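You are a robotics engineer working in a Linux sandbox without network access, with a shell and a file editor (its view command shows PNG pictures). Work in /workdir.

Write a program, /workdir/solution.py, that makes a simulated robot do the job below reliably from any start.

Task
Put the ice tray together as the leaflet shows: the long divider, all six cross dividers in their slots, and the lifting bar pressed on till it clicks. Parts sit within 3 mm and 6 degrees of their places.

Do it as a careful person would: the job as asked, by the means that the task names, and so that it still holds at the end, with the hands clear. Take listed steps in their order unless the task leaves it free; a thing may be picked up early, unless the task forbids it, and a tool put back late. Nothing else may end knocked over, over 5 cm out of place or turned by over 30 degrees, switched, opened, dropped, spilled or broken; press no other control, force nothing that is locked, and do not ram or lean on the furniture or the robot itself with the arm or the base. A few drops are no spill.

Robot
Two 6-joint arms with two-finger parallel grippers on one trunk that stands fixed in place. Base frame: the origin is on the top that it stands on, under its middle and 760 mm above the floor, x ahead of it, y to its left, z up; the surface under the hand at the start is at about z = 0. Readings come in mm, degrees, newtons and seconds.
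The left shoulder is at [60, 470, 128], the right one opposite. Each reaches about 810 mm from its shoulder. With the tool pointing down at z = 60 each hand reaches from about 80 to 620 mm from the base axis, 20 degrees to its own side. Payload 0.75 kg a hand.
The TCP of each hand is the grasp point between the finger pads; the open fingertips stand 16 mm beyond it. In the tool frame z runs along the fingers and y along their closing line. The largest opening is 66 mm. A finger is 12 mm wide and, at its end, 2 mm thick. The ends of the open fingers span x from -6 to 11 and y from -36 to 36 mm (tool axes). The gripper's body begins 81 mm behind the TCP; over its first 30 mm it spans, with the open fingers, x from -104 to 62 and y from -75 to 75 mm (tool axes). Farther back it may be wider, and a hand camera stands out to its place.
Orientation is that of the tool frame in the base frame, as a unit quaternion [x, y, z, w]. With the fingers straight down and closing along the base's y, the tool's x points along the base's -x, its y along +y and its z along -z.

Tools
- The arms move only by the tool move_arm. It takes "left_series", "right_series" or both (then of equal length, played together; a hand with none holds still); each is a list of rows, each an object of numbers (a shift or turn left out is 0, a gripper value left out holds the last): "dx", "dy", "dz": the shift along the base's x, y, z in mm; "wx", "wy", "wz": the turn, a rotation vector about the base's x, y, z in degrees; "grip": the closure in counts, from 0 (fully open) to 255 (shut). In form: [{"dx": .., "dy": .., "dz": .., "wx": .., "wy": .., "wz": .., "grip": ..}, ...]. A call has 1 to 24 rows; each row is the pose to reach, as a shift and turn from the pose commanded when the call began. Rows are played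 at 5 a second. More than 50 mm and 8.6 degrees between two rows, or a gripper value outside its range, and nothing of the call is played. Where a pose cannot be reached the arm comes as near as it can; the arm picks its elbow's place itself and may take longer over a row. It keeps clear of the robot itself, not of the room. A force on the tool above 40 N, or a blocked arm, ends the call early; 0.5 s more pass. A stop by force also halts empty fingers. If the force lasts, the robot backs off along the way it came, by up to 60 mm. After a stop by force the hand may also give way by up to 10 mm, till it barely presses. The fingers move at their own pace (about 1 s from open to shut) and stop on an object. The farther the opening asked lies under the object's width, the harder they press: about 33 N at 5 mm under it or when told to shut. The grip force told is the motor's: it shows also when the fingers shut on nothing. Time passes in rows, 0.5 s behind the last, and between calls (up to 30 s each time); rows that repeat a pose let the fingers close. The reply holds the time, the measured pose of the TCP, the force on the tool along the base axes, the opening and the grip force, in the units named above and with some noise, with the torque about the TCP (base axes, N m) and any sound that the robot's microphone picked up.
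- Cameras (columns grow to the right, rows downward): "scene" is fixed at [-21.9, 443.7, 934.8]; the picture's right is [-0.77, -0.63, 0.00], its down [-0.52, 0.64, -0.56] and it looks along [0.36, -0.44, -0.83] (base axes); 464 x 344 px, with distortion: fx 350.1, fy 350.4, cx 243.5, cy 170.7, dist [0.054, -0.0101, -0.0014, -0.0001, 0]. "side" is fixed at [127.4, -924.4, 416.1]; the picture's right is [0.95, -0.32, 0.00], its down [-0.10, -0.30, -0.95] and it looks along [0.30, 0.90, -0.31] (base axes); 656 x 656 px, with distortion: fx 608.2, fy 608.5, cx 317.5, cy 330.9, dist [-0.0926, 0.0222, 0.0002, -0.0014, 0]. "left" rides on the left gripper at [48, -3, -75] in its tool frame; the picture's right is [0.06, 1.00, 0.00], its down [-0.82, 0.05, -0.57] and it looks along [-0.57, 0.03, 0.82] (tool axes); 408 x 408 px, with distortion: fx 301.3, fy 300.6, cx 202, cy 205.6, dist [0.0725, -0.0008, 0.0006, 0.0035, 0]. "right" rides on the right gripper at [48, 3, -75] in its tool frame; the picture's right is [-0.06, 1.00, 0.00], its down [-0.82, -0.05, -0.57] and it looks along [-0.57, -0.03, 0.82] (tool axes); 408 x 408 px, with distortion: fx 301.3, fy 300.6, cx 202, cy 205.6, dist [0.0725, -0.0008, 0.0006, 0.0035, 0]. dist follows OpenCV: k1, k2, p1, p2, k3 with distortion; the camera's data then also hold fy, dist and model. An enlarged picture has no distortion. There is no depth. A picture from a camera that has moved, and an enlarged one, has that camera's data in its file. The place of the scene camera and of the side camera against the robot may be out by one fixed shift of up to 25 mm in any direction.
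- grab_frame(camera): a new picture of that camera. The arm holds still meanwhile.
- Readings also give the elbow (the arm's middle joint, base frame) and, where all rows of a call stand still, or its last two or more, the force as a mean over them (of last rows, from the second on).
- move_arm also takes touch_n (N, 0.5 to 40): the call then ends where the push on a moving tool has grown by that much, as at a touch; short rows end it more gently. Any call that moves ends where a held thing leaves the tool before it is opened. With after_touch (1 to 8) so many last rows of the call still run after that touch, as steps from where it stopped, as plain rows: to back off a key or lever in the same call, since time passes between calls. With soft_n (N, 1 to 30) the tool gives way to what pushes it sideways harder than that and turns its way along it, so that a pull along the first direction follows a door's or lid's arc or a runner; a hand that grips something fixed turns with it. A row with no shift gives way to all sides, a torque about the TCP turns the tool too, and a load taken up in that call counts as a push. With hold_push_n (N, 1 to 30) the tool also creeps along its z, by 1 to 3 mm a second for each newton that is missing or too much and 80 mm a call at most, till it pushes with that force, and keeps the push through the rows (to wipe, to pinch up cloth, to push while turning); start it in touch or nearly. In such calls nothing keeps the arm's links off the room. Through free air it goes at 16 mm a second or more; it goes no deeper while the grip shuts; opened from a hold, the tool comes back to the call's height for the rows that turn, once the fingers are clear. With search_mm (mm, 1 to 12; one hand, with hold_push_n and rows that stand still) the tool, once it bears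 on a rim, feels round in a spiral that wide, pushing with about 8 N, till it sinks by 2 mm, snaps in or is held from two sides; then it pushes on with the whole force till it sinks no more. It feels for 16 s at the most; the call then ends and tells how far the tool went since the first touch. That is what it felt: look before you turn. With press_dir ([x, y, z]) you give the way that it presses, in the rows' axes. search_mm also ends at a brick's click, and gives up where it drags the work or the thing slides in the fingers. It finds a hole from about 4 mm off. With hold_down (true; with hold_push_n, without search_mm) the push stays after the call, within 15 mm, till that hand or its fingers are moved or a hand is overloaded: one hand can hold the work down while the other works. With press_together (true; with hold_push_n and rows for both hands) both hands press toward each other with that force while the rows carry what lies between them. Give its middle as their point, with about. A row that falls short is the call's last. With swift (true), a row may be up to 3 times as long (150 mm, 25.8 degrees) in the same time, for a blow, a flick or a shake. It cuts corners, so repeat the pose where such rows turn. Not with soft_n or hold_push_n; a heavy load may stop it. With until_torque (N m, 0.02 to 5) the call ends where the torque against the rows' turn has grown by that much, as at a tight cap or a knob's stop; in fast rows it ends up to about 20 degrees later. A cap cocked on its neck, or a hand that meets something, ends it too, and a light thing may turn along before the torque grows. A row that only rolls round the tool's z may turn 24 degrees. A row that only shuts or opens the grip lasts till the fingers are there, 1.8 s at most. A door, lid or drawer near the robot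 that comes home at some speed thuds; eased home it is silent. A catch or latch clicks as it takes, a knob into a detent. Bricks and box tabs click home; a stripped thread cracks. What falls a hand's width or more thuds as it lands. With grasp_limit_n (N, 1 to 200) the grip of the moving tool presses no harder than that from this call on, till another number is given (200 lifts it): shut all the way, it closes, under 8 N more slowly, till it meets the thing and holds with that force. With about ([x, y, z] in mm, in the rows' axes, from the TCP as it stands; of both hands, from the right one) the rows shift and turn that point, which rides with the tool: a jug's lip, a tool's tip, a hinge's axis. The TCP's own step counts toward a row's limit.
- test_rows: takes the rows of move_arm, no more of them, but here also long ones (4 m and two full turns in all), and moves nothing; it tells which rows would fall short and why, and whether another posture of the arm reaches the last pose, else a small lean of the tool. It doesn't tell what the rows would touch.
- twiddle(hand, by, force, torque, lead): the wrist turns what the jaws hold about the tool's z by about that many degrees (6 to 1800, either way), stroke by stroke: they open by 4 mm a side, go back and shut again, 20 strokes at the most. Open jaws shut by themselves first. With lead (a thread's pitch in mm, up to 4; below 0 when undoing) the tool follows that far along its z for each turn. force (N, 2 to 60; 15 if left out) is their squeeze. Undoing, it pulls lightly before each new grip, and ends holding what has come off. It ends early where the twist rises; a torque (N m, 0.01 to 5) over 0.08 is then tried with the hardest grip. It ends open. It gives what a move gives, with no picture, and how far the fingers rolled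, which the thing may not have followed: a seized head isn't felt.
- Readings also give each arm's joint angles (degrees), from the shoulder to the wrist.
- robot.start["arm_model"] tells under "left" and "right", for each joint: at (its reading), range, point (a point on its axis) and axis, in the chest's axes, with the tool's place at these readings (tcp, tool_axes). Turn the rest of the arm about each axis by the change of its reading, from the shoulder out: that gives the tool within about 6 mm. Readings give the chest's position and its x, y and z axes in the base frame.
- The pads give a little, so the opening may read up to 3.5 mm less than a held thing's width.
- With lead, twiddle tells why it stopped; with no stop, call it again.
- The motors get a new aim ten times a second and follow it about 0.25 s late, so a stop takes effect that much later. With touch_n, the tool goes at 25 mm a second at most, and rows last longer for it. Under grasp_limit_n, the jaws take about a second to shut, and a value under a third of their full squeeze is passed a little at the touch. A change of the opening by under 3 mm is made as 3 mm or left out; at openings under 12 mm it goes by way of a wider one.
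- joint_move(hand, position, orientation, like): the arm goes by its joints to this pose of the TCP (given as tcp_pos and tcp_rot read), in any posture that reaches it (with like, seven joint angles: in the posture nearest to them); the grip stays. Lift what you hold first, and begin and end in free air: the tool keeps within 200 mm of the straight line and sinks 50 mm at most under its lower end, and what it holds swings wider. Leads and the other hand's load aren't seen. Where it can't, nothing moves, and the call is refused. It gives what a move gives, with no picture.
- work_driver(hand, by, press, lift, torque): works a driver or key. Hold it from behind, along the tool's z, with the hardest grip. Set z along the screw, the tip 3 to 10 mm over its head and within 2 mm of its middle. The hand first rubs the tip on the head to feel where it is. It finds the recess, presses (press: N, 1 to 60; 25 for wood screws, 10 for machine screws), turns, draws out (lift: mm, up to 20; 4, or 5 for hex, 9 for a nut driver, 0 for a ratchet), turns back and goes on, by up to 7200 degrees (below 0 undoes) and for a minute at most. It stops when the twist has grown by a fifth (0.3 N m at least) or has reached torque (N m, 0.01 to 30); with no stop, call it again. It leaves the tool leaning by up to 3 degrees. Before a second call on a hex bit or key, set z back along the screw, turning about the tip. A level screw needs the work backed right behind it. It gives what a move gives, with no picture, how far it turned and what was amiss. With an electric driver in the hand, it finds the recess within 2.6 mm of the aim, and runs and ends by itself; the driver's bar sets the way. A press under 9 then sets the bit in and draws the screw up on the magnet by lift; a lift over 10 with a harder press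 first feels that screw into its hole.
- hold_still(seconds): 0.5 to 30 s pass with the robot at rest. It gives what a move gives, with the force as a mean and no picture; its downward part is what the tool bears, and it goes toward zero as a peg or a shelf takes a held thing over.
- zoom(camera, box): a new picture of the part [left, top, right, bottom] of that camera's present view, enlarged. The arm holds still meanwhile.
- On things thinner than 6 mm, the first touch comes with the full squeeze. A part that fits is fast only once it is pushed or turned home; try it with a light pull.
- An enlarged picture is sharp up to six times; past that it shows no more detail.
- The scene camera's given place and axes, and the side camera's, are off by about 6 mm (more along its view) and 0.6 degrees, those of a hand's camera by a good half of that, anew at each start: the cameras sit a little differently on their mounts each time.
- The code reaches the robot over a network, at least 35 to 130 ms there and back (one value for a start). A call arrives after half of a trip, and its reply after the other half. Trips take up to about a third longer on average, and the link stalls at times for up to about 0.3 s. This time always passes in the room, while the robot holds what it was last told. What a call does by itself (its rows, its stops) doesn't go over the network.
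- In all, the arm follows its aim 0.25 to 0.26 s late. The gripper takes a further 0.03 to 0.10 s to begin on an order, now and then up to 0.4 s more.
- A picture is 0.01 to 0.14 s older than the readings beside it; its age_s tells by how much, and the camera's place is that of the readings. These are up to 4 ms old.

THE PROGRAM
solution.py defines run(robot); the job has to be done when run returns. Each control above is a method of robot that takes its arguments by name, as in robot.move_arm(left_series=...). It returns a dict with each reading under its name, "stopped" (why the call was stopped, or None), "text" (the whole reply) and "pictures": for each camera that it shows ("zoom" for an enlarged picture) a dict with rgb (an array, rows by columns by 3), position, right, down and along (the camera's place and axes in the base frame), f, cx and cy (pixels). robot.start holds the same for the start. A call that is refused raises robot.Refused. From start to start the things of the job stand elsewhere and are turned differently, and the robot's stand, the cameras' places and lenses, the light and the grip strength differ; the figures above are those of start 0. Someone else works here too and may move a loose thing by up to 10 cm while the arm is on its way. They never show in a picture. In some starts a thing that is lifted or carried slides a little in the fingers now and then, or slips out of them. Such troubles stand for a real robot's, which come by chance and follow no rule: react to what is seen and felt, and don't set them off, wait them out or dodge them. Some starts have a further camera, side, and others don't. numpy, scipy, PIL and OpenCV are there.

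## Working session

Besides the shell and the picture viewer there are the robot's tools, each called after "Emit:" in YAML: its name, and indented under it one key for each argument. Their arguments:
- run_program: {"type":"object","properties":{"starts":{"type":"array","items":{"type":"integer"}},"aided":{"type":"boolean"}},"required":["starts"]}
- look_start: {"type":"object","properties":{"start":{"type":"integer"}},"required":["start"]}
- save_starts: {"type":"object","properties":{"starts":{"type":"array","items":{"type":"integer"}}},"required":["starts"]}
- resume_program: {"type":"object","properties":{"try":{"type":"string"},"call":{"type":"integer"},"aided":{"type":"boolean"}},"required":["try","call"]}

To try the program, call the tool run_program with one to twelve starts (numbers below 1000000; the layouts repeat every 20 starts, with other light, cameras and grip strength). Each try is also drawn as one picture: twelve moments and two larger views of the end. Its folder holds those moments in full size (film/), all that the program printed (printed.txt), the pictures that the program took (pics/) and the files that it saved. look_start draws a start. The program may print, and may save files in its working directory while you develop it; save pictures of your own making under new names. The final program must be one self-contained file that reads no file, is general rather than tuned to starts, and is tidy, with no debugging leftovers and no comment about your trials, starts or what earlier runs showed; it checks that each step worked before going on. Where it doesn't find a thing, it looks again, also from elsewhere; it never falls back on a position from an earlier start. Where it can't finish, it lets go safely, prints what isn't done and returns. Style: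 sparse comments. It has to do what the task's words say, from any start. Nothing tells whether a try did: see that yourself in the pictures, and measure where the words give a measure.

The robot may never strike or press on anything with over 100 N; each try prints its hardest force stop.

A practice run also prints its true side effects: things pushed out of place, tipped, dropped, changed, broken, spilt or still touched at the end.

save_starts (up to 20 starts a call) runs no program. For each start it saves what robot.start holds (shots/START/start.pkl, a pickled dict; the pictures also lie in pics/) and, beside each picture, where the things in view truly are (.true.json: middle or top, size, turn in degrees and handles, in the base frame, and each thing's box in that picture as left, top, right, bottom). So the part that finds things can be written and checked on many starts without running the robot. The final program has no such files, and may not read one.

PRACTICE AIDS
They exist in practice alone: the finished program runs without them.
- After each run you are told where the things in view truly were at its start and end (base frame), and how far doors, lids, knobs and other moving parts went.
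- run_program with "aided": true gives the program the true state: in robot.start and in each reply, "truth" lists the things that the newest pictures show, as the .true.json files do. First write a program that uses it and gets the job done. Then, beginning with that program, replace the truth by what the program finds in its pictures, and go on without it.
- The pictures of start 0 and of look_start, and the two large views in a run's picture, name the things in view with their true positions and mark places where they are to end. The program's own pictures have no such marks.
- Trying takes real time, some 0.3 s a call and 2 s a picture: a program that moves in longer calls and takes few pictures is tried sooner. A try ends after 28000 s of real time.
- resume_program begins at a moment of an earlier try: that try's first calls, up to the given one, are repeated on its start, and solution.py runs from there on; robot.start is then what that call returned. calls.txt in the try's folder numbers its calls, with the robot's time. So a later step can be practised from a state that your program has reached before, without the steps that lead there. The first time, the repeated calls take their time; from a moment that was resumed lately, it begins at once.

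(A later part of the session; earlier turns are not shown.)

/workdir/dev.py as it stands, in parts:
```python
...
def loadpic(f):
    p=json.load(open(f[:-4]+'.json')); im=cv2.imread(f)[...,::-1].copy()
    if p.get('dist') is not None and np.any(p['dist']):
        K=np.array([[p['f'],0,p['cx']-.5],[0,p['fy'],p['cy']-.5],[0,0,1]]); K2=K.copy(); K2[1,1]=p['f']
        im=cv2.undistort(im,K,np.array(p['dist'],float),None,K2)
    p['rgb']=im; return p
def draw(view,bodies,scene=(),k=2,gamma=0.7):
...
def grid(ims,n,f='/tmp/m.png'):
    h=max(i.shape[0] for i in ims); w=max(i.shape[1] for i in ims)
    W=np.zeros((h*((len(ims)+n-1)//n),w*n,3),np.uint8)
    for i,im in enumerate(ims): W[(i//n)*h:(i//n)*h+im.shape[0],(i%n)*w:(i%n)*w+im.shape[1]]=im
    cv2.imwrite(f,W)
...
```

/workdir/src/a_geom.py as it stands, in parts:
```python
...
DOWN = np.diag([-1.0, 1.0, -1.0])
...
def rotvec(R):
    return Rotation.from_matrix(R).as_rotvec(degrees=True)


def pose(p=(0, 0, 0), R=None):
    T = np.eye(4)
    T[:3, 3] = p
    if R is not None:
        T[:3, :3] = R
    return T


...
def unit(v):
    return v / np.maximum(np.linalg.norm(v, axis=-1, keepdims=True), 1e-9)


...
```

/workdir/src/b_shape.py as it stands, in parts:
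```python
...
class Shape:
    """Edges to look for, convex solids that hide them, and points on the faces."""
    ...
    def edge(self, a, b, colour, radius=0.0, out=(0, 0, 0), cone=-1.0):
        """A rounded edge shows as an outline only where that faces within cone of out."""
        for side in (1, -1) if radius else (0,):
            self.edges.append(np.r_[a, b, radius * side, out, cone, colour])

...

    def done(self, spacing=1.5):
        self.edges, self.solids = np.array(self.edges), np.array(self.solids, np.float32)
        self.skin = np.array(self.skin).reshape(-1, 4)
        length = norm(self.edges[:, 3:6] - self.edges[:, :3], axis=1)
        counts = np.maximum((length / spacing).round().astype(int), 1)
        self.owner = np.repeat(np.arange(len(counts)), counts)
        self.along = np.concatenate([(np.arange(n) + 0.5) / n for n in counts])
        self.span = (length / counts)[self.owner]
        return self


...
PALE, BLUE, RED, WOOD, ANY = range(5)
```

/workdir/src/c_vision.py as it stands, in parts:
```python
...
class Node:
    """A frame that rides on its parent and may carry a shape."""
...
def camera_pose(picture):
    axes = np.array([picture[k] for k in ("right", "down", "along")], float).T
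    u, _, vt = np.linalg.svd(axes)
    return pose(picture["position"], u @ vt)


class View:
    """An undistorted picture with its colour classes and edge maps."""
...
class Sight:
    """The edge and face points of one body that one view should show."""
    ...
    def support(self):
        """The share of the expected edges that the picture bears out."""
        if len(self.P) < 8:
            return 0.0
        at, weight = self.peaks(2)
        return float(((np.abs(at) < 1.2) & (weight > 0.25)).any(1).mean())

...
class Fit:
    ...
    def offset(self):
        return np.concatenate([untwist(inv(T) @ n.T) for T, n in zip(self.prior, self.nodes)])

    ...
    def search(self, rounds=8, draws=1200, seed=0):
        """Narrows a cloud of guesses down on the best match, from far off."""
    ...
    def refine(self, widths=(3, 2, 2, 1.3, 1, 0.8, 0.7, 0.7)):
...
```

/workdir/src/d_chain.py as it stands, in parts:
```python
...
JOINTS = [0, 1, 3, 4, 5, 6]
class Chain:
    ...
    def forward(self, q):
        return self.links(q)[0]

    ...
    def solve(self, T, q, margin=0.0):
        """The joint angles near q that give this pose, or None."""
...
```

```bash
cd /workdir; cat > exp/e_play.py <<'EOF'
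np.set_printoptions(precision=2,suppress=True,linewidth=200)
import pickle
class A:
    def __init__(s,robot,side):
        s.r=robot; s.side=side; s.ch=Chain(robot.start['arm_model'][side],np.array(robot.start['chest position'])); s.upd(robot.start); s.c=s.T.copy(); s.qc=s.q.copy(); s.log=[]
    def upd(s,r):
        s.T=pose(r[s.side+'_tcp_pos'],Rotation.from_quat(r[s.side+'_tcp_rot']).as_matrix())
        s.qj=np.array(r[s.side+'_joint angles'])[JOINTS]; s.q=s.ch.solve(s.T,s.qj); s.F=np.r_[r[s.side+'_contact_force'],r[s.side+'_moment']]
    def goq(s,q,n=None,hold=0,tag=''):
        if n is None: n=int(np.ceil(np.abs(q-s.qc).max()/4))+1
        rows=[]
        for k in range(n+hold):
            T=s.ch.forward(s.qc+(q-s.qc)*min(1,(k+1)/n))
            rows.append(dict(zip(['dx','dy','dz','wx','wy','wz'],map(float,np.r_[T[:3,3]-s.c[:3,3],rotvec(T[:3,:3]@s.c[:3,:3].T)]))))
        r=s.r.move_arm(**{s.side+'_series':rows}); s.upd(r); s.qc=q.copy(); s.c=T
        if r['stopped']: print('STOP',r['stopped'])
        s.log.append((tag,s.qc.copy(),s.q.copy(),s.qj.copy(),s.F.copy()))
def run(robot):
    b=A(robot,'right'); a=A(robot,'left')
    b.goq(b.ch.solve(pose((300,-330,220),DOWN),b.q),22)
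    r=robot.joint_move(hand='left',position=[300,100,160],orientation=[0,1,0,0]); a.upd(r); a.c=pose((300,100,160),DOWN); a.qc=a.ch.solve(a.c,a.q)
    print(r['text'][:200]); print('after joint_move',a.qc-a.q)
    q0=a.ch.solve(pose((300,20,130),DOWN),a.q); a.goq(q0)
    u=np.array([.5,.5,1,1,1,1])
    a.goq(q0+2*u,tag='pre')
    for k in range(1,16): a.goq(q0+2*u-.25*k*u,1,tag='down')
    for k in range(1,16): a.goq(q0+2*u-3.75*u+.25*k*u,1,tag='up')
    for k in range(3): a.goq(a.qc,1,hold=4,tag='hold')
    rng=np.random.default_rng(0)
    for k in range(30): a.goq(q0+rng.uniform(-2,2,6)*u,2,tag='rand')
    for k in range(10): a.goq(q0+rng.uniform(-5,5,6)*u,2,tag='big2')
    for k in range(10): a.goq(q0+rng.uniform(-5,5,6)*u,6,hold=2,tag='big6')
    pickle.dump(a.log,open('log.pkl','wb'))
EOF
cat src/a_geom.py src/d_chain.py exp/e_play.py > solution.py
```

```text
(no output)
```

Emit:
run_program:
  starts: [0,2]

```text
start 0: the program crashed; ended at 74 s after 74 calls; force stops 0; side effects: none; picture: runs/009_start0/film.png
truly, at the start (base frame, mm): ice tray middle [314.0, 22.0, 18.0], turned -86.0 degrees; long divider middle [334.0, -292.0, 31.0], turned -92.0 degrees; cross divider middle [308.0, 405.0, 34.0], turned 0.0 degrees; cross divider middle [308.0, 367.0, 34.0], turned 0.0 degrees; cross divider middle [308.0, 329.0, 34.0], turned 0.0 degrees; cross divider middle [308.0, 291.0, 34.0], turned 0.0 degrees; cross divider middle [308.0, 253.0, 34.0], turned 0.0 degrees; cross divider middle [308.0, 215.0, 34.0], turned 0.0 degrees; lifting bar middle [274.0, -290.0, 34.0], turned -92.0 degrees; divider rack middle [308.0, 310.0, 11.0], turned -90.0 degrees; crisper box middle [475.0, 606.0, 86.0], turned -90.0 degrees; nutcracker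 lever middle [667.0, 462.0, 200.0], turned to 100.0 degrees (shut 0.0, open 100.0); coffee mill crank middle [650.0, 36.0, 237.0], turned to 0.0 degrees (shut 0.0, open 360.0); drying board middle [304.0, -291.0, 11.0], turned -92.0 degrees; nutcracker middle [527.0, 462.0, 29.0], turned -90.0 degrees
truly, at the end (base frame, mm): ice tray middle [314.0, 22.0, 18.0], turned -86.0 degrees; long divider middle [334.0, -292.0, 31.0], turned -92.0 degrees; cross divider middle [308.0, 405.0, 34.0], turned 0.0 degrees; cross divider middle [308.0, 367.0, 34.0], turned 0.0 degrees; cross divider middle [308.0, 329.0, 34.0], turned 0.0 degrees; cross divider middle [308.0, 291.0, 34.0], turned 0.0 degrees; cross divider middle [308.0, 253.0, 34.0], turned 0.0 degrees; cross divider middle [308.0, 215.0, 34.0], turned 0.0 degrees; lifting bar middle [274.0, -290.0, 34.0], turned -92.0 degrees; drying board middle [304.0, -291.0, 11.0], turned -92.0 degrees; divider rack middle [308.0, 310.0, 11.0], turned -90.0 degrees; coffee mill crank middle [650.0, 36.0, 237.0], turned to 0.0 degrees (shut 0.0, open 360.0); ice tray leaflet middle [647.0, -317.0, 133.0], turned -90.0 degrees
truly, parts that move: nutcracker lever turns from 0 (shut) to 100 (open) degrees: 100 at the start, 100 to 100 on the way, 100 at the end; coffee mill crank turns from 0 (shut) to 360 (open) degrees: 0 at the start, 0 to 0 on the way, 0 at the end
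clock: 6.6
left_tcp_pos: [299.6, 104.6, 155.0]
left_tcp_rot: [0.001, 1.0, 0.009, -0.004]
left_contact_force: [-2.0, 2.8, -0.4]
left_moment: [0.16, 0.03, -0.01]
left_finger_gap: 66.1
left_grip_force: 0
after joint_move [ 0.2  -0.1  -0.82  0.18 -0.19  0.29]
Traceback (most recent call last):
  File "solution.py", line 144, in run
    for k in range(10): a.goq(q0+rng.uniform(-5,5,6)*u,2,tag='big2')
                        ~~~~~^^^^^^^^^^^^^^^^^^^^^^^^^^^^^^^^^^^^^^^
  File "solution.py", line 128, in goq
    r=s.r.move_arm(**{s.side+'_series':rows}); s.upd(r); s.qc=q.copy(); s.c=T
Refused: row 1 steps farther than a row can; nothing moved

start 2: the program crashed; ended at 75 s after 74 calls; force stops 0; side effects: none; picture: runs/009_start2/film.png
truly, at the start (base frame, mm): ice tray middle [309.0, -7.0, 18.0], turned -106.0 degrees; long divider middle [338.0, -310.0, 31.0], turned -90.0 degrees; cross divider middle [308.0, 355.0, 34.0], turned 0.0 degrees; cross divider middle [308.0, 317.0, 34.0], turned 0.0 degrees; cross divider middle [308.0, 279.0, 34.0], turned 0.0 degrees; cross divider middle [308.0, 241.0, 34.0], turned 0.0 degrees; cross divider middle [308.0, 203.0, 34.0], turned 0.0 degrees; cross divider middle [308.0, 165.0, 34.0], turned 0.0 degrees; lifting bar middle [226.0, -276.0, 12.0], turned -110.0 degrees; nutcracker lever middle [667.0, 412.0, 200.0], turned to 100.0 degrees (shut 0.0, open 100.0); crisper box middle [475.0, 556.0, 86.0], turned -90.0 degrees; divider rack middle [308.0, 260.0, 11.0], turned -90.0 degrees; drying board middle [308.0, -310.0, 11.0], turned -90.0 degrees; nutcracker middle [527.0, 412.0, 29.0], turned -90.0 degrees; coffee mill crank middle [650.0, -14.0, 237.0], turned to 0.0 degrees (shut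 0.0, open 360.0)
truly, at the end (base frame, mm): ice tray middle [309.0, -7.0, 18.0], turned -106.0 degrees; long divider middle [338.0, -310.0, 31.0], turned -90.0 degrees; cross divider middle [308.0, 355.0, 34.0], turned 0.0 degrees; cross divider middle [308.0, 317.0, 34.0], turned 0.0 degrees; cross divider middle [308.0, 279.0, 34.0], turned 0.0 degrees; cross divider middle [308.0, 241.0, 34.0], turned 0.0 degrees; cross divider middle [308.0, 203.0, 34.0], turned 0.0 degrees; cross divider middle [308.0, 165.0, 34.0], turned 0.0 degrees; lifting bar middle [226.0, -276.0, 12.0], turned -110.0 degrees; drying board middle [308.0, -310.0, 11.0], turned -90.0 degrees; divider rack middle [308.0, 260.0, 11.0], turned -90.0 degrees; coffee mill crank middle [650.0, -14.0, 237.0], turned to 0.0 degrees (shut 0.0, open 360.0); ice tray leaflet middle [644.0, -319.0, 133.0], turned -84.0 degrees
truly, parts that move: nutcracker lever turns from 0 (shut) to 100 (open) degrees: 100 at the start, 100 to 100 on the way, 100 at the end; coffee mill crank turns from 0 (shut) to 360 (open) degrees: 0 at the start, 0 to 0 on the way, 0 at the end
clock: 6.7
left_tcp_pos: [300.6, 102.2, 158.1]
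left_tcp_rot: [0.002, 1.0, 0.004, -0.001]
left_contact_force: [0.0, -0.4, 0.9]
left_moment: [0.12, 0.07, -0.03]
left_finger_gap: 66.0
left_grip_force: 0.
after joint_move [ 0.15 -0.06 -0.28  0.16 -0.11  0.36]
Traceback (most recent call last):
  File "solution.py", line 144, in run
    for k in range(10): a.goq(q0+rng.uniform(-5,5,6)*u,2,tag='big2')
                        ~~~~~^^^^^^^^^^^^^^^^^^^^^^^^^^^^^^^^^^^^^^^
  File "solution.py", line 128, in goq
    r=s.r.move_arm(**{s.side+'_series':rows}); s.upd(r); s.qc=q.copy(); s.c=T
Refused: row 1 steps farther than a row can; nothing moved
```

```bash
cd /workdir; sed -i "s/rng.uniform(-5,5,6)\*u,2,tag='big2'/rng.uniform(-5,5,6)*u,None,tag='big2'/; s/rng.uniform(-5,5,6)\*u,6,hold=2/rng.uniform(-5,5,6)*u,8,hold=2/" exp/e_play.py; cat src/a_geom.py src/d_chain.py exp/e_play.py > solution.py
```

```text
(no output)
```

Emit:
run_program:
  starts: [0,2]

```text
start 0: the program ran to its end; ended at 107 s after 87 calls; force stops 0; side effects: none; picture: runs/010_start0/film.png
truly, at the start (base frame, mm): ice tray middle [314.0, 22.0, 18.0], turned -86.0 degrees; long divider middle [334.0, -292.0, 31.0], turned -92.0 degrees; cross divider middle [308.0, 405.0, 34.0], turned 0.0 degrees; cross divider middle [308.0, 367.0, 34.0], turned 0.0 degrees; cross divider middle [308.0, 329.0, 34.0], turned 0.0 degrees; cross divider middle [308.0, 291.0, 34.0], turned 0.0 degrees; cross divider middle [308.0, 253.0, 34.0], turned 0.0 degrees; cross divider middle [308.0, 215.0, 34.0], turned 0.0 degrees; lifting bar middle [274.0, -290.0, 34.0], turned -92.0 degrees; divider rack middle [308.0, 310.0, 11.0], turned -90.0 degrees; crisper box middle [475.0, 606.0, 86.0], turned -90.0 degrees; nutcracker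 lever middle [667.0, 462.0, 200.0], turned to 100.0 degrees (shut 0.0, open 100.0); coffee mill crank middle [650.0, 36.0, 237.0], turned to 0.0 degrees (shut 0.0, open 360.0); drying board middle [304.0, -291.0, 11.0], turned -92.0 degrees; nutcracker middle [527.0, 462.0, 29.0], turned -90.0 degrees
truly, at the end (base frame, mm): ice tray middle [314.0, 22.0, 18.0], turned -86.0 degrees; long divider middle [334.0, -292.0, 31.0], turned -92.0 degrees; cross divider middle [308.0, 405.0, 34.0], turned 0.0 degrees; cross divider middle [308.0, 367.0, 34.0], turned 0.0 degrees; cross divider middle [308.0, 329.0, 34.0], turned 0.0 degrees; cross divider middle [308.0, 291.0, 34.0], turned 0.0 degrees; cross divider middle [308.0, 253.0, 34.0], turned 0.0 degrees; cross divider middle [308.0, 215.0, 34.0], turned 0.0 degrees; lifting bar middle [274.0, -290.0, 34.0], turned -92.0 degrees; drying board middle [304.0, -291.0, 11.0], turned -92.0 degrees; divider rack middle [308.0, 310.0, 11.0], turned -90.0 degrees; ice tray leaflet middle [647.0, -317.0, 133.0], turned -90.0 degrees; coffee mill crank middle [650.0, 36.0, 237.0], turned to 0.0 degrees (shut 0.0, open 360.0)
truly, parts that move: nutcracker lever turns from 0 (shut) to 100 (open) degrees: 100 at the start, 100 to 100 on the way, 100 at the end; coffee mill crank turns from 0 (shut) to 360 (open) degrees: 0 at the start, 0 to 0 on the way, 0 at the end
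clock: 6.6
left_tcp_pos: [299.3, 104.5, 155.3]
left_tcp_rot: [0.001, 1.0, 0.009, -0.004]
left_contact_force: [-2.0, 2.8, -0.4]
left_moment: [0.16, 0.03, -0.01]
left_finger_gap: 66.1
left_grip_force: 0
after joint_move [ 0.16 -0.07 -0.8   0.18 -0.24  0.25]

start 2: the program ran to its end; ended at 107 s after 87 calls; force stops 0; side effects: none; picture: runs/010_start2/film.png
truly, at the start (base frame, mm): ice tray middle [309.0, -7.0, 18.0], turned -106.0 degrees; long divider middle [338.0, -310.0, 31.0], turned -90.0 degrees; cross divider middle [308.0, 355.0, 34.0], turned 0.0 degrees; cross divider middle [308.0, 317.0, 34.0], turned 0.0 degrees; cross divider middle [308.0, 279.0, 34.0], turned 0.0 degrees; cross divider middle [308.0, 241.0, 34.0], turned 0.0 degrees; cross divider middle [308.0, 203.0, 34.0], turned 0.0 degrees; cross divider middle [308.0, 165.0, 34.0], turned 0.0 degrees; lifting bar middle [226.0, -276.0, 12.0], turned -110.0 degrees; nutcracker lever middle [667.0, 412.0, 200.0], turned to 100.0 degrees (shut 0.0, open 100.0); crisper box middle [475.0, 556.0, 86.0], turned -90.0 degrees; divider rack middle [308.0, 260.0, 11.0], turned -90.0 degrees; drying board middle [308.0, -310.0, 11.0], turned -90.0 degrees; nutcracker middle [527.0, 412.0, 29.0], turned -90.0 degrees; coffee mill crank middle [650.0, -14.0, 237.0], turned to 0.0 degrees (shut 0.0, open 360.0)
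truly, at the end (base frame, mm): ice tray middle [309.0, -7.0, 18.0], turned -106.0 degrees; long divider middle [338.0, -310.0, 31.0], turned -90.0 degrees; cross divider middle [308.0, 355.0, 34.0], turned 0.0 degrees; cross divider middle [308.0, 317.0, 34.0], turned 0.0 degrees; cross divider middle [308.0, 279.0, 34.0], turned 0.0 degrees; cross divider middle [308.0, 241.0, 34.0], turned 0.0 degrees; cross divider middle [308.0, 203.0, 34.0], turned 0.0 degrees; cross divider middle [308.0, 165.0, 34.0], turned 0.0 degrees; lifting bar middle [226.0, -276.0, 12.0], turned -110.0 degrees; drying board middle [308.0, -310.0, 11.0], turned -90.0 degrees; divider rack middle [308.0, 260.0, 11.0], turned -90.0 degrees; ice tray leaflet middle [644.0, -319.0, 133.0], turned -84.0 degrees; coffee mill crank middle [650.0, -14.0, 237.0], turned to 0.0 degrees (shut 0.0, open 360.0)
truly, parts that move: nutcracker lever turns from 0 (shut) to 100 (open) degrees: 100 at the start, 100 to 100 on the way, 100 at the end; coffee mill crank turns from 0 (shut) to 360 (open) degrees: 0 at the start, 0 to 0 on the way, 0 at the end
clock: 6.6
left_tcp_pos: [300.5, 101.7, 158.5]
left_tcp_rot: [0.0, 1.0, 0.004, -0.002]
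left_contact_force: [0.2, -0.9, 1.2]
left_moment: [0.12, 0.07, -0.03]
left_finger_gap: 66.0
left_grip_force: 0.1

after joint_move [ 0.15 -0.16 -0.05  0.06 -0.3   0.14]
```

```bash
cd /workdir; python - <<'EOF'
import pickle,numpy as np
np.set_printoptions(precision=2,suppress=True,linewidth=200)
for st in (0,2):
    L=pickle.load(open(f'runs/010_start{st}/log.pkl','rb'))
    for i in range(1,len(L)):
        tag,c,q,qj,F=L[i]
        if st==2 and (tag in('rand','big2','big6') or i%2): continue
        if tag=='rand' and i%2: continue
        print(f'{tag:5}','dq',q-L[i-1][2],'e',c-q,*(('F',F) if tag in('down','up') and i%4==0 else ()))
EOF
```

```text
pre   dq [0.93 1.2  1.2  2.07 1.71 2.13] e [ 0.14  0.19 -0.76  0.05  0.75  0.04]
down  dq [ 0.13  0.24 -0.02 -0.1   0.24  0.03] e [-0.12 -0.17 -0.99 -0.1   0.26 -0.23]
down  dq [-0.02  0.22 -0.65 -0.21  0.32  0.01] e [-0.22 -0.52 -0.6  -0.14 -0.31 -0.49]
down  dq [-0.09 -0.06 -0.05 -0.39 -0.45 -0.64] e [-0.26 -0.59 -0.8  -0.   -0.11 -0.1 ] F [-0.9   2.   -1.3   0.07  0.09 -0.02]
down  dq [-0.4  -0.03 -0.64 -0.12 -0.14 -0.38] e [ 0.02 -0.68 -0.41 -0.13 -0.22  0.03]
down  dq [-0.05 -0.02  0.03 -0.31 -0.43 -0.03] e [-0.05 -0.78 -0.69 -0.07 -0.04 -0.18]
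down  dq [ 0.07  0.05 -0.46 -0.46  0.05 -0.35] e [-0.24 -0.96 -0.48  0.14 -0.34 -0.08]
down  dq [-0.28  0.13 -0.68  0.05 -0.06 -0.17] e [-0.09 -1.21 -0.05 -0.16 -0.53 -0.16] F [-3.4   3.6  -0.9   0.06  0.01 -0.02]
down  dq [-0.04 -0.21  0.3  -0.34 -0.92 -0.01] e [-0.17 -1.13 -0.6  -0.07  0.13 -0.4 ]
down  dq [-0.1   0.04 -0.19 -0.31 -0.01 -0.53] e [-0.2  -1.29 -0.65 -0.01 -0.1  -0.12]
down  dq [-0.24  0.03 -0.27  0.06 -0.12 -0.24] e [-0.09 -1.45 -0.63 -0.31 -0.24 -0.12]
down  dq [-0.    0.02 -0.62 -0.29 -0.08 -0.1 ] e [-0.21 -1.6  -0.26 -0.27 -0.41 -0.28] F [-1.2   3.2  -1.   -0.09 -0.05  0.01]
down  dq [-0.07 -0.06 -0.23 -0.45 -0.08 -0.04] e [-0.26 -1.67 -0.27 -0.07 -0.58 -0.49]
down  dq [-0.28 -0.04  0.04 -0.08 -0.57 -0.72] e [-0.11 -1.75 -0.56 -0.24 -0.26 -0.01]
down  dq [-0.07  0.05 -0.09 -0.35 -0.28 -0.04] e [-0.17 -1.92 -0.72 -0.15 -0.23 -0.23]
down  dq [-0.06 -0.1  -0.15 -0.43 -0.38 -0.02] e [-0.24 -1.94 -0.82  0.04 -0.1  -0.46] F [-0.9   1.9  -0.5   0.    0.06 -0.02]
up    dq [-0.03  0.01 -0.11  0.06 -0.   -0.04] e [-0.08 -1.82 -0.46  0.23  0.15 -0.17]
up    dq [0.06 0.09 0.04 0.4  0.09 0.14] e [-0.01 -1.79 -0.25  0.08  0.31 -0.06]
up    dq [-0.03 -0.11  0.16  0.35  0.27 -0.06] e [ 0.14 -1.56 -0.16 -0.02  0.29  0.25]
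up    dq [0.1  0.02 0.26 0.09 0.03 0.56] e [ 0.16 -1.45 -0.17  0.15  0.5  -0.06] F [ 2.   -2.8   1.   -0.05 -0.04  0.01]
up    dq [ 0.02  0.09  0.09  0.38  0.55 -0.02] e [ 0.27 -1.42 -0.02  0.01  0.2   0.21]
up    dq [ 0.21 -0.09  0.59  0.24  0.02  0.08] e [ 0.19 -1.2  -0.36  0.02  0.43  0.38]
up    dq [0.06 0.08 0.03 0.19 0.52 0.62] e [ 0.25 -1.16 -0.14  0.08  0.17  0.01]
up    dq [0.15 0.03 0.11 0.25 0.13 0.13] e [ 0.22 -1.06  0.01  0.08  0.29  0.13] F [ 0.6  -1.1   0.   -0.04 -0.11  0.01]
up    dq [ 0.16 -0.08  0.52  0.35  0.13  0.13] e [ 0.19 -0.85 -0.26 -0.02  0.41  0.25]
up    dq [0.24 0.05 0.16 0.06 0.2  0.69] e [ 0.07 -0.77 -0.17  0.17  0.46 -0.19]
up    dq [0.12 0.03 0.25 0.2  0.59 0.11] e [ 0.07 -0.68 -0.17  0.22  0.11 -0.05]
up    dq [ 0.02  0.05  0.08  0.36  0.18 -0.01] e [ 0.18 -0.61  0.    0.11  0.18  0.2 ] F [-0.5   2.    0.   -0.05 -0.09 -0.04]
up    dq [ 0.25 -0.11  0.8   0.01 -0.18  0.24] e [ 0.05 -0.37 -0.54  0.35  0.6   0.21]
up    dq [0.02 0.09 0.05 0.63 0.68 0.44] e [ 0.15 -0.33 -0.35 -0.03  0.18  0.03]
up    dq [ 0.29  0.07  0.1  -0.13  0.12  0.18] e [-0.01 -0.28 -0.2   0.36  0.3   0.09]
hold  dq [-0.03 -0.01  0.11  0.1  -0.05 -0.04] e [ 0.02 -0.28 -0.31  0.26  0.36  0.14]
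hold  dq [ 0.03 -0.05  0.18  0.   -0.13  0.03] e [-0.01 -0.23 -0.49  0.26  0.49  0.11]
hold  dq [ 0.03  0.03  0.02 -0.05  0.04  0.03] e [-0.04 -0.26 -0.51  0.3   0.44  0.07]
rand  dq [-0.18 -0.02  1.36  3.24 -0.24 -3.39] e [-0.04 -0.82 -0.64  0.21  0.42 -0.4 ]
rand  dq [-0.62 -0.03 -1.91 -0.65 -0.74  0.78] e [-0.23 -1.41 -1.17  0.22  0.18 -0.04]
rand  dq [ 0.1  -0.03 -2.9  -0.42  0.01 -0.98] e [ 0.1  -1.5  -0.4  -0.17 -0.37 -0.51]
rand  dq [ 0.03 -0.03 -1.3   1.79 -1.24  1.01] e [ 0.09 -1.6  -0.85  0.24 -0.1   0.17]
rand  dq [ 0.22  0.14 -1.17  1.82 -1.5  -0.17] e [ 0.16 -2.05 -0.74  0.11 -0.32  0.05]
rand  dq [ 0.    0.1   0.21 -1.83  1.45  1.39] e [-0.25 -0.48  0.21 -0.33 -0.03  0.02]
rand  dq [ 1.    0.19  0.75  0.16  0.03 -0.38] e [ 0.14 -1.59  0.06  0.22 -0.37 -0.32]
rand  dq [ 0.54 -0.01 -2.23  0.11  2.79  0.48] e [ 0.3  -0.44 -1.   -0.07  0.3   0.22]
rand  dq [ 0.98 -0.02 -2.11 -1.17  0.02  2.36] e [ 0.24 -0.6  -0.8  -0.14 -0.1   0.23]
rand  dq [ 1.06  0.01  1.42 -0.1   0.22 -0.07] e [ 0.38 -1.45 -0.03 -0.1   0.24  0.4 ]
rand  dq [ 0.76  0.02 -2.68 -0.84  0.65  0.94] e [ 0.14 -2.01 -0.97 -0.01  0.43  0.2 ]
rand  dq [ 0.1  -0.06  0.4   0.93  0.56 -1.34] e [ 0.21 -1.66  0.2  -0.06  0.22 -0.38]
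rand  dq [-0.81  0.08 -0.23 -0.29 -0.51 -0.22] e [-0.11 -1.67 -0.41 -0.17 -0.28 -0.1 ]
rand  dq [-0.5  -0.03  0.03  0.68 -0.03  1.15] e [-0.17 -0.41 -0.43  0.15 -0.26  0.42]
rand  dq [ 0.18 -0.02  0.47  0.2   1.93  2.24] e [ 0.12 -0.81 -0.48  0.13  0.58  0.03]
big2  dq [ 1.01 -0.02 -4.02 -0.09  0.95 -3.84] e [ 0.15 -2.68 -0.72  0.08  0.07 -0.45]
big2  dq [-2.11  0.78  3.91 -0.69 -5.34  2.76] e [-0.07 -0.15 -0.43 -0.15  0.2   0.38]
big2  dq [ 0.35 -1.31  3.5  -0.21 -1.3   2.53] e [ 0.22 -2.95  0.28 -0.01 -0.38  0.31]
big2  dq [ 2.13 -0.13 -5.23 -3.59  5.68 -5.16] e [ 0.37 -0.31 -1.11 -0.26  0.61 -0.31]
big2  dq [-1.45  0.24  5.2  -1.28 -1.    4.93] e [-0.18 -0.49  0.12 -0.14 -0.12  0.25]
big2  dq [-1.98  0.01 -8.74  6.04 -3.6  -2.93] e [-0.2  -1.58 -0.14  0.36 -0.65 -0.31]
big2  dq [ 3.02 -0.03  8.6   0.71  6.91 -2.69] e [ 0.26 -1.13 -0.24  0.05  0.72 -0.29]
big2  dq [-3.44 -0.46  0.08 -1.33 -3.39 -0.02] e [-0.31 -2.68 -0.76  0.05 -0.08  0.09]
big2  dq [ 2.43  0.11 -1.33 -1.49 -0.07  5.92] e [ 0.26 -1.56 -1.01 -0.19  0.1   0.44]
big2  dq [-2.55  0.38 -5.86  3.08  0.09  2.22] e [-0.1  -0.64 -0.29  0.2  -0.18  0.21]
big6  dq [ 0.14  1.67  5.7  -2.83  2.63 -3.38] e [ 0.22 -0.39  0.05 -0.24  0.43 -0.27]
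big6  dq [ 2.39  0.01 -6.42  3.21 -3.83 -3.12] e [ 0.19 -0.64 -0.89  0.09 -0.05  0.07]
big6  dq [ 1.73  0.08  3.15 -3.77  4.79 -2.26] e [ 0.15 -1.38  0.16 -0.26  0.12 -0.05]
big6  dq [-1.21 -0.    2.94 -1.24 -0.46  1.21] e [-0.07 -1.34  0.37 -0.03 -0.23  0.12]
big6  dq [-1.73 -0.57 -1.48 -1.96 -3.95 -2.07] e [-0.08 -2.63 -0.73 -0.16 -0.18 -0.06]
big6  dq [ 1.65  0.12 -4.44  5.56  3.72  9.58] e [ 0.19 -0.57 -0.31  0.19  0.24  0.17]
big6  dq [ 0.51  0.07  7.97  2.74 -2.87 -1.85] e [ 0.17 -2.79  0.12  0.16 -0.06 -0.26]
big6  dq [ 0.55 -0.11 -0.62 -2.59 -1.82  0.05] e [-0.02 -2.41 -0.41  0.02 -0.35 -0.17]
big6  dq [-1.61 -1.55 -4.39 -6.11  1.19 -3.55] e [-0.13 -2.78 -0.75 -0.15  0.29 -0.02]
big6  dq [-0.74  0.01 -2.76  8.22  2.11  3.64] e [-0.13 -0.32 -0.68  0.23  0.26  0.3 ]
down  dq [ 0.01  0.03  0.01  0.1   0.27 -0.11] e [ 0.1  -0.64 -0.21 -0.22 -0.01  0.22]
down  dq [-0.02 -0.03  0.01 -0.36 -0.29  0.01] e [-0.1  -0.9  -0.71 -0.06 -0.04 -0.28] F [-1.7   2.   -0.7   0.03  0.04  0.01]
down  dq [ 0.02  0.05 -0.6  -0.62 -0.02 -0.27] e [-0.18 -1.21 -0.34  0.08 -0.53 -0.21]
down  dq [-0.06  0.08 -0.42 -0.41  0.13 -0.14] e [-0.2  -1.47 -0.36 -0.01 -0.52 -0.4 ] F [-1.9   2.2  -1.    0.06  0.09 -0.05]
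down  dq [-0.22  0.03 -0.1  -0.14 -0.65 -0.21] e [-0.08 -1.64 -0.6  -0.36  0.12 -0.08]
down  dq [-0.21  0.06 -0.09 -0.15 -0.19 -0.2 ] e [-0.06 -1.97 -0.58 -0.2  -0.34 -0.25] F [-0.8   0.9  -1.7   0.04  0.1  -0.01]
down  dq [-0.1  -0.09 -0.47 -0.22 -0.22 -0.08] e [-0.05 -2.13 -0.18 -0.24 -0.25 -0.07]
down  dq [-0.02  0.05 -0.27 -0.65 -0.02 -0.43] e [-0.15 -2.39 -0.45 -0.   -0.43 -0.02] F [-0.2  -1.4  -1.5   0.08  0.12 -0.01]
up    dq [ 0.03  0.16  0.06 -0.02  0.29  0.15] e [ 0.07 -2.12 -0.28  0.2   0.21  0.01]
up    dq [ 0.19 -0.15  0.43  0.03  0.14  0.64] e [ 0.16 -1.7  -0.23  0.07  0.24 -0.05] F [ 2.2  -1.9  -0.1  -0.08 -0.05  0.01]
up    dq [0.21 0.01 0.59 0.03 0.08 0.21] e [ 0.11 -1.51 -0.35  0.3   0.22  0.17]
up    dq [ 0.19 -0.04  0.16  0.26  0.4   0.74] e [ 0.08 -1.2  -0.16  0.29  0.2  -0.14] F [ 1.4  -1.2   1.3  -0.1  -0.07 -0.02]
up    dq [ 0.02  0.02  0.02  0.35  0.28 -0.01] e [ 0.22 -0.97 -0.21 -0.07  0.42  0.43]
up    dq [ 0.32 -0.04  0.41 -0.03 -0.01  0.43] e [ 0.02 -0.69 -0.29  0.15  0.45 -0.06] F [-0.1   0.3   1.   -0.04  0.01  0.02]
up    dq [0.22 0.13 0.17 0.06 0.62 0.22] e [ 0.04 -0.65  0.18  0.39 -0.09  0.21]
hold  dq [ 0.03 -0.06  0.24  0.   -0.18  0.02] e [ 0.12 -0.55 -0.29  0.16  0.3   0.01]
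hold  dq [ 0.03 -0.02  0.1   0.   -0.08  0.03] e [ 0.09 -0.62 -0.29  0.1   0.22 -0.01]
```

```bash
cd /workdir; ls runs/007_start0/pics/*.png; python - <<'EOF'
import cv2,numpy as np
ims=[]
for n in ('003','005','008','010','016','019'):
    import glob
    f=glob.glob(f'runs/007_start0/pics/{n}_*.png')[0]
    im=cv2.imread(f); im=(255*(im/255.)**.45).astype(np.uint8)
    ims.append(cv2.resize(im,(612,612),interpolation=cv2.INTER_CUBIC))
cv2.imwrite('/tmp/m.png',np.vstack([np.hstack(ims[:3]),np.hstack(ims[3:])]))
EOF
```

```text
runs/007_start0/pics/000_left.png
runs/007_start0/pics/000_right.png
runs/007_start0/pics/000_scene.png
runs/007_start0/pics/000_side.png
runs/007_start0/pics/003_zoom.png
runs/007_start0/pics/005_zoom.png
runs/007_start0/pics/008_zoom.png
runs/007_start0/pics/010_zoom.png
runs/007_start0/pics/011_right.png
runs/007_start0/pics/015_left.png
runs/007_start0/pics/016_zoom.png
runs/007_start0/pics/018_left.png
runs/007_start0/pics/019_zoom.png
runs/007_start0/pics/020_side.png
runs/007_start0/pics/021_zoom.png
runs/007_start0/pics/022_zoom.png
```

View /tmp/m.png

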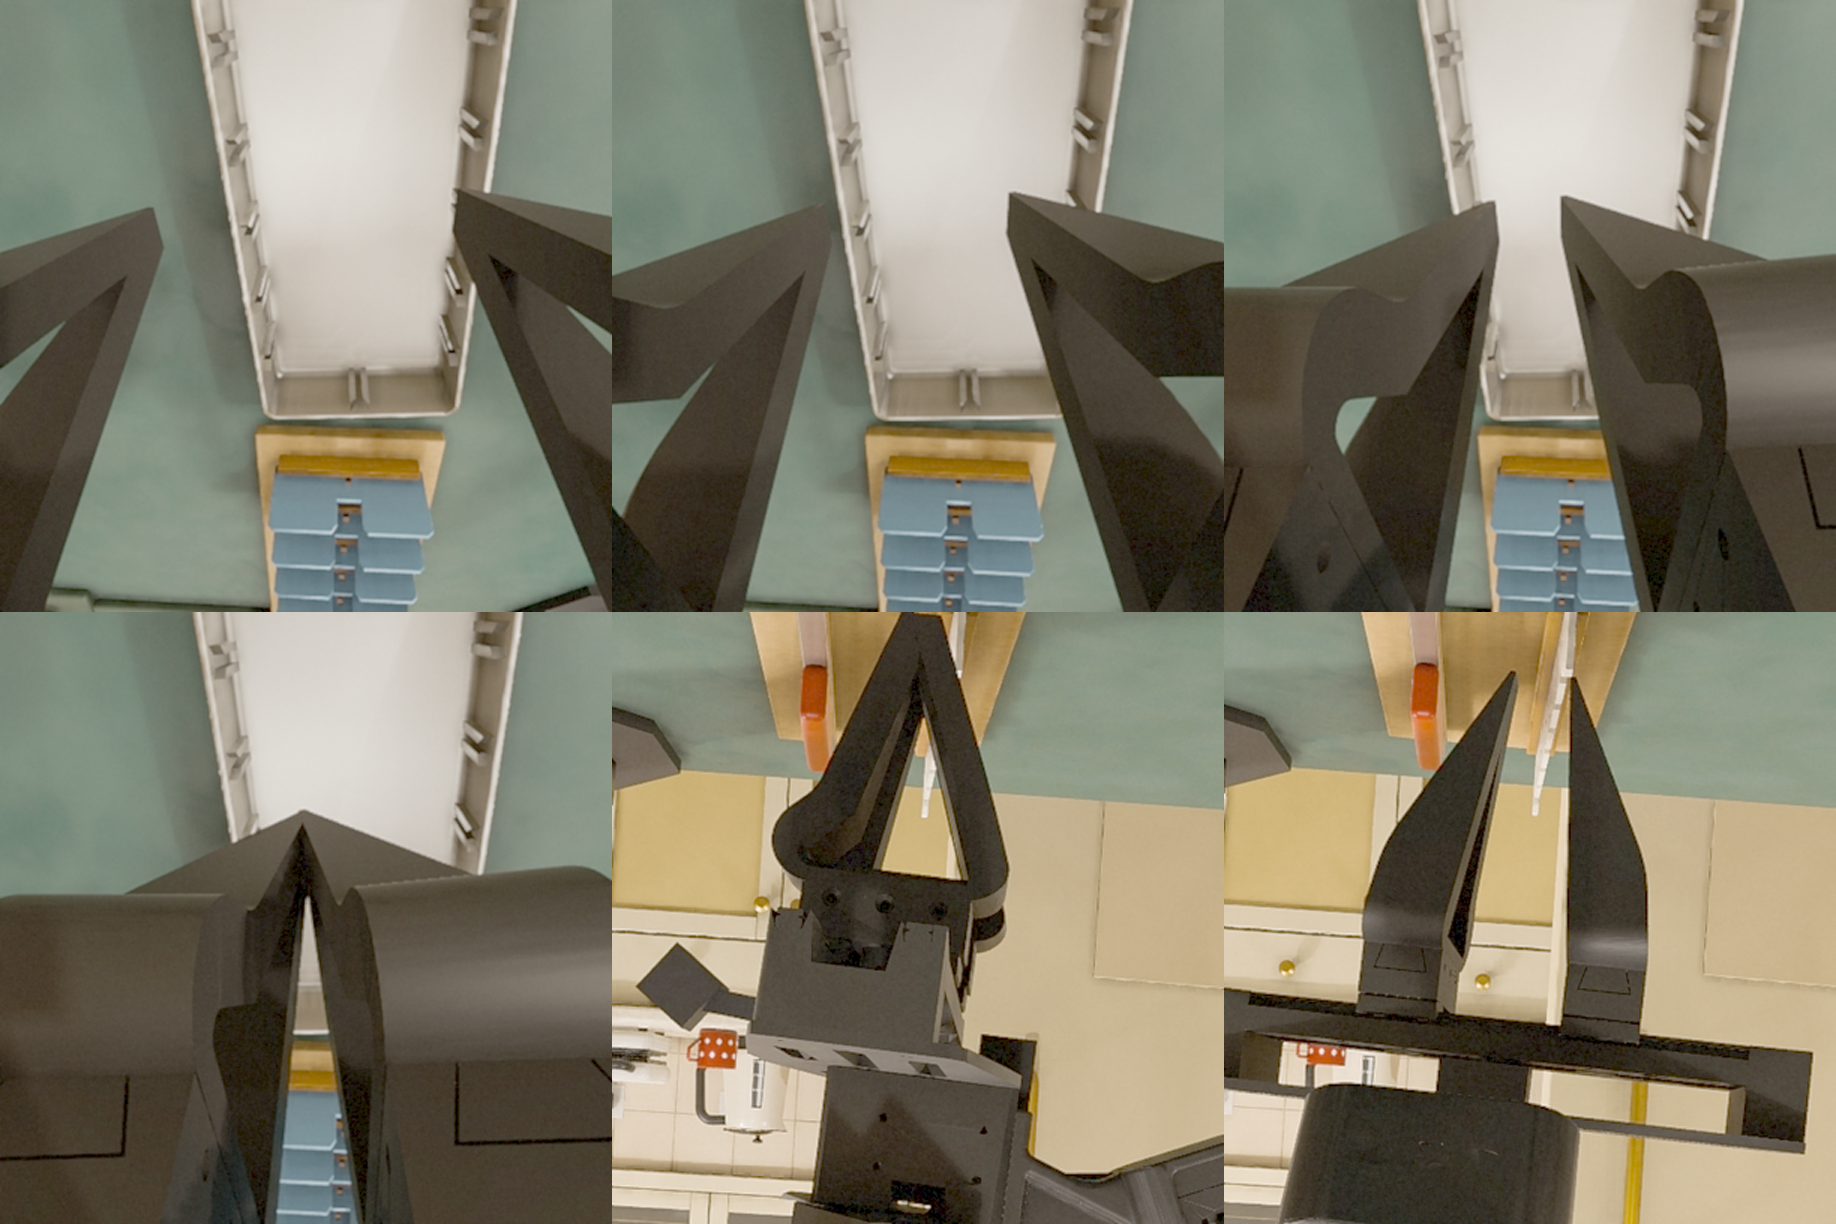

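```bash
cd /workdir; python - <<'EOF'
s=open('src/b_shape.py').read()
s=s.replace('''    def done(self''','''    def frustum(self, tip, base, colour):
        """A solid between two rectangles, each given by its corners in order."""
        corners = np.vstack([tip, base])
        planes = []
        for face in [(0, 1, 2), (4, 5, 6)] + [(k, (k + 1) % 4, k + 4) for k in range(4)]:
            a, b, c = corners[list(face)]
            normal = unit(np.cross(b - a, c - a))
            normal *= np.sign(normal @ (a - corners.mean(0)))
            planes.append(np.r_[normal, -normal @ a])
        self.solids.append(planes)
        for k in range(4):
            self.edge(tip[k], tip[(k + 1) % 4], colour)
            self.edge(tip[k], base[k], colour)

    def done(self''')
open('src/b_shape.py','w').write(s)
open('src/shapes_dev.py','a').write('''FINGER=dict(x0=-6.,x1=6.,y0=0.,y1=2.,z=16.,X0=-24.,X1=30.,Y0=2.6,Y1=22.)
def rect(x0,x1,y0,y1,z): return np.array([(x0,y0,z),(x1,y0,z),(x1,y1,z),(x0,y1,z)])
def finger_shape(k,x0,x1,y0,y1,z,X0,X1,Y0,Y1):
    s=Shape(); s.frustum(rect(x0,x1,k*y0,k*y1,z),rect(X0,X1,k*Y0,k*Y1,-40),ANY); return s.done(1.)
''')
EOF
cat > f_fing.py <<'EOF'
exec(open('fitshape.py').read())
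import pickle
def mk(k): return lambda **d: finger_shape(k,**d)
def setup(S,side,p):
    T=pose(S[side+'_tcp_pos'],Rotation.from_quat(S[side+'_tcp_rot']).as_matrix())
    M=inv(T)@camera_pose(S['pictures'][side]); seat=Node(pose(M[:3,3])); cam=Node(pose((0,0,0),M[:3,:3]),seat)
    return seat,cam
G=[]
for i in range(0,40):
    S=pickle.load(open(f'shots/{i}/start.pkl','rb'))
    for side in ('left','right'):
        p=loadpic(f'shots/{i}/pics/000_{side}.png'); seat,cam=setup(S,side,p); v=View(p,cam); g=S[side+'_finger_gap']/2
        fs=[Node(pose((0,k*g,0)),None,finger_shape(k,**FINGER)) for k in (1,-1)]
        G.append((v,fs,seat,seat.T.copy(),side))
def fitall():
    R=[]
    for v,fs,seat,T0,side in G:
        seat.T=T0.copy()
        for f,k in zip(fs,(1,-1)): f.shape=finger_shape(k,**FINGER)
        F=Fit([(v,f) for f in fs],{seat:[3,3,3,.4,.4,.4]},fs).search(draws=500).refine()
        R.append(np.r_[F.offset(),[Sight(v,f,fs).support() for f in fs]])
    return np.array(R)
if __name__=='__main__':
    R=fitall(); print(R[:12]); print(R[::2].mean(0),R[1::2].mean(0),R.std(0))
    grid([draw(g[0],g[1],g[1],2,.5) for g in G[:4]],2)
EOF
python f_fing.py
```

```text
[[-7.48 -2.19  3.4  -0.79  1.64  0.23  0.61  0.53]
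 [-9.11 -1.39 -4.78 -0.83  1.68  0.14  0.77  0.46]
 [-2.47  5.43  4.21  1.65  1.16  0.61  0.32  0.55]
 [-0.58  0.65  2.53  0.58  2.26  0.17  0.39  0.5 ]
 [-5.69  7.52  4.63  1.05  0.34  0.13  0.24  0.64]
 [-2.72  2.38 -1.14  0.99  0.14 -1.55  0.14  0.92]
 [ 0.59  4.29  2.39  1.34 -0.24  0.28  0.25  0.46]
 [ 2.45 -8.37 -3.4  -1.77 -0.19 -0.22  0.5   0.24]
 [ 0.4   3.74 -3.8   1.65 -0.03 -0.14  0.34  0.5 ]
 [-3.88  0.08  4.1   1.07  1.57  0.41  0.33  0.5 ]
 [ 5.36 -0.47  2.9  -1.47 -0.46 -0.77  0.51  0.4 ]
 [-3.15  4.81  1.45  1.36  1.08  0.77  0.29  0.63]]
[-2.04  1.39  1.59  0.44  0.48  0.21  0.42  0.47] [-2.87  0.55  0.51  0.23  0.72  0.19  0.44  0.49] [3.52 4.4  3.72 1.38 0.95 0.56 0.16 0.17]
```

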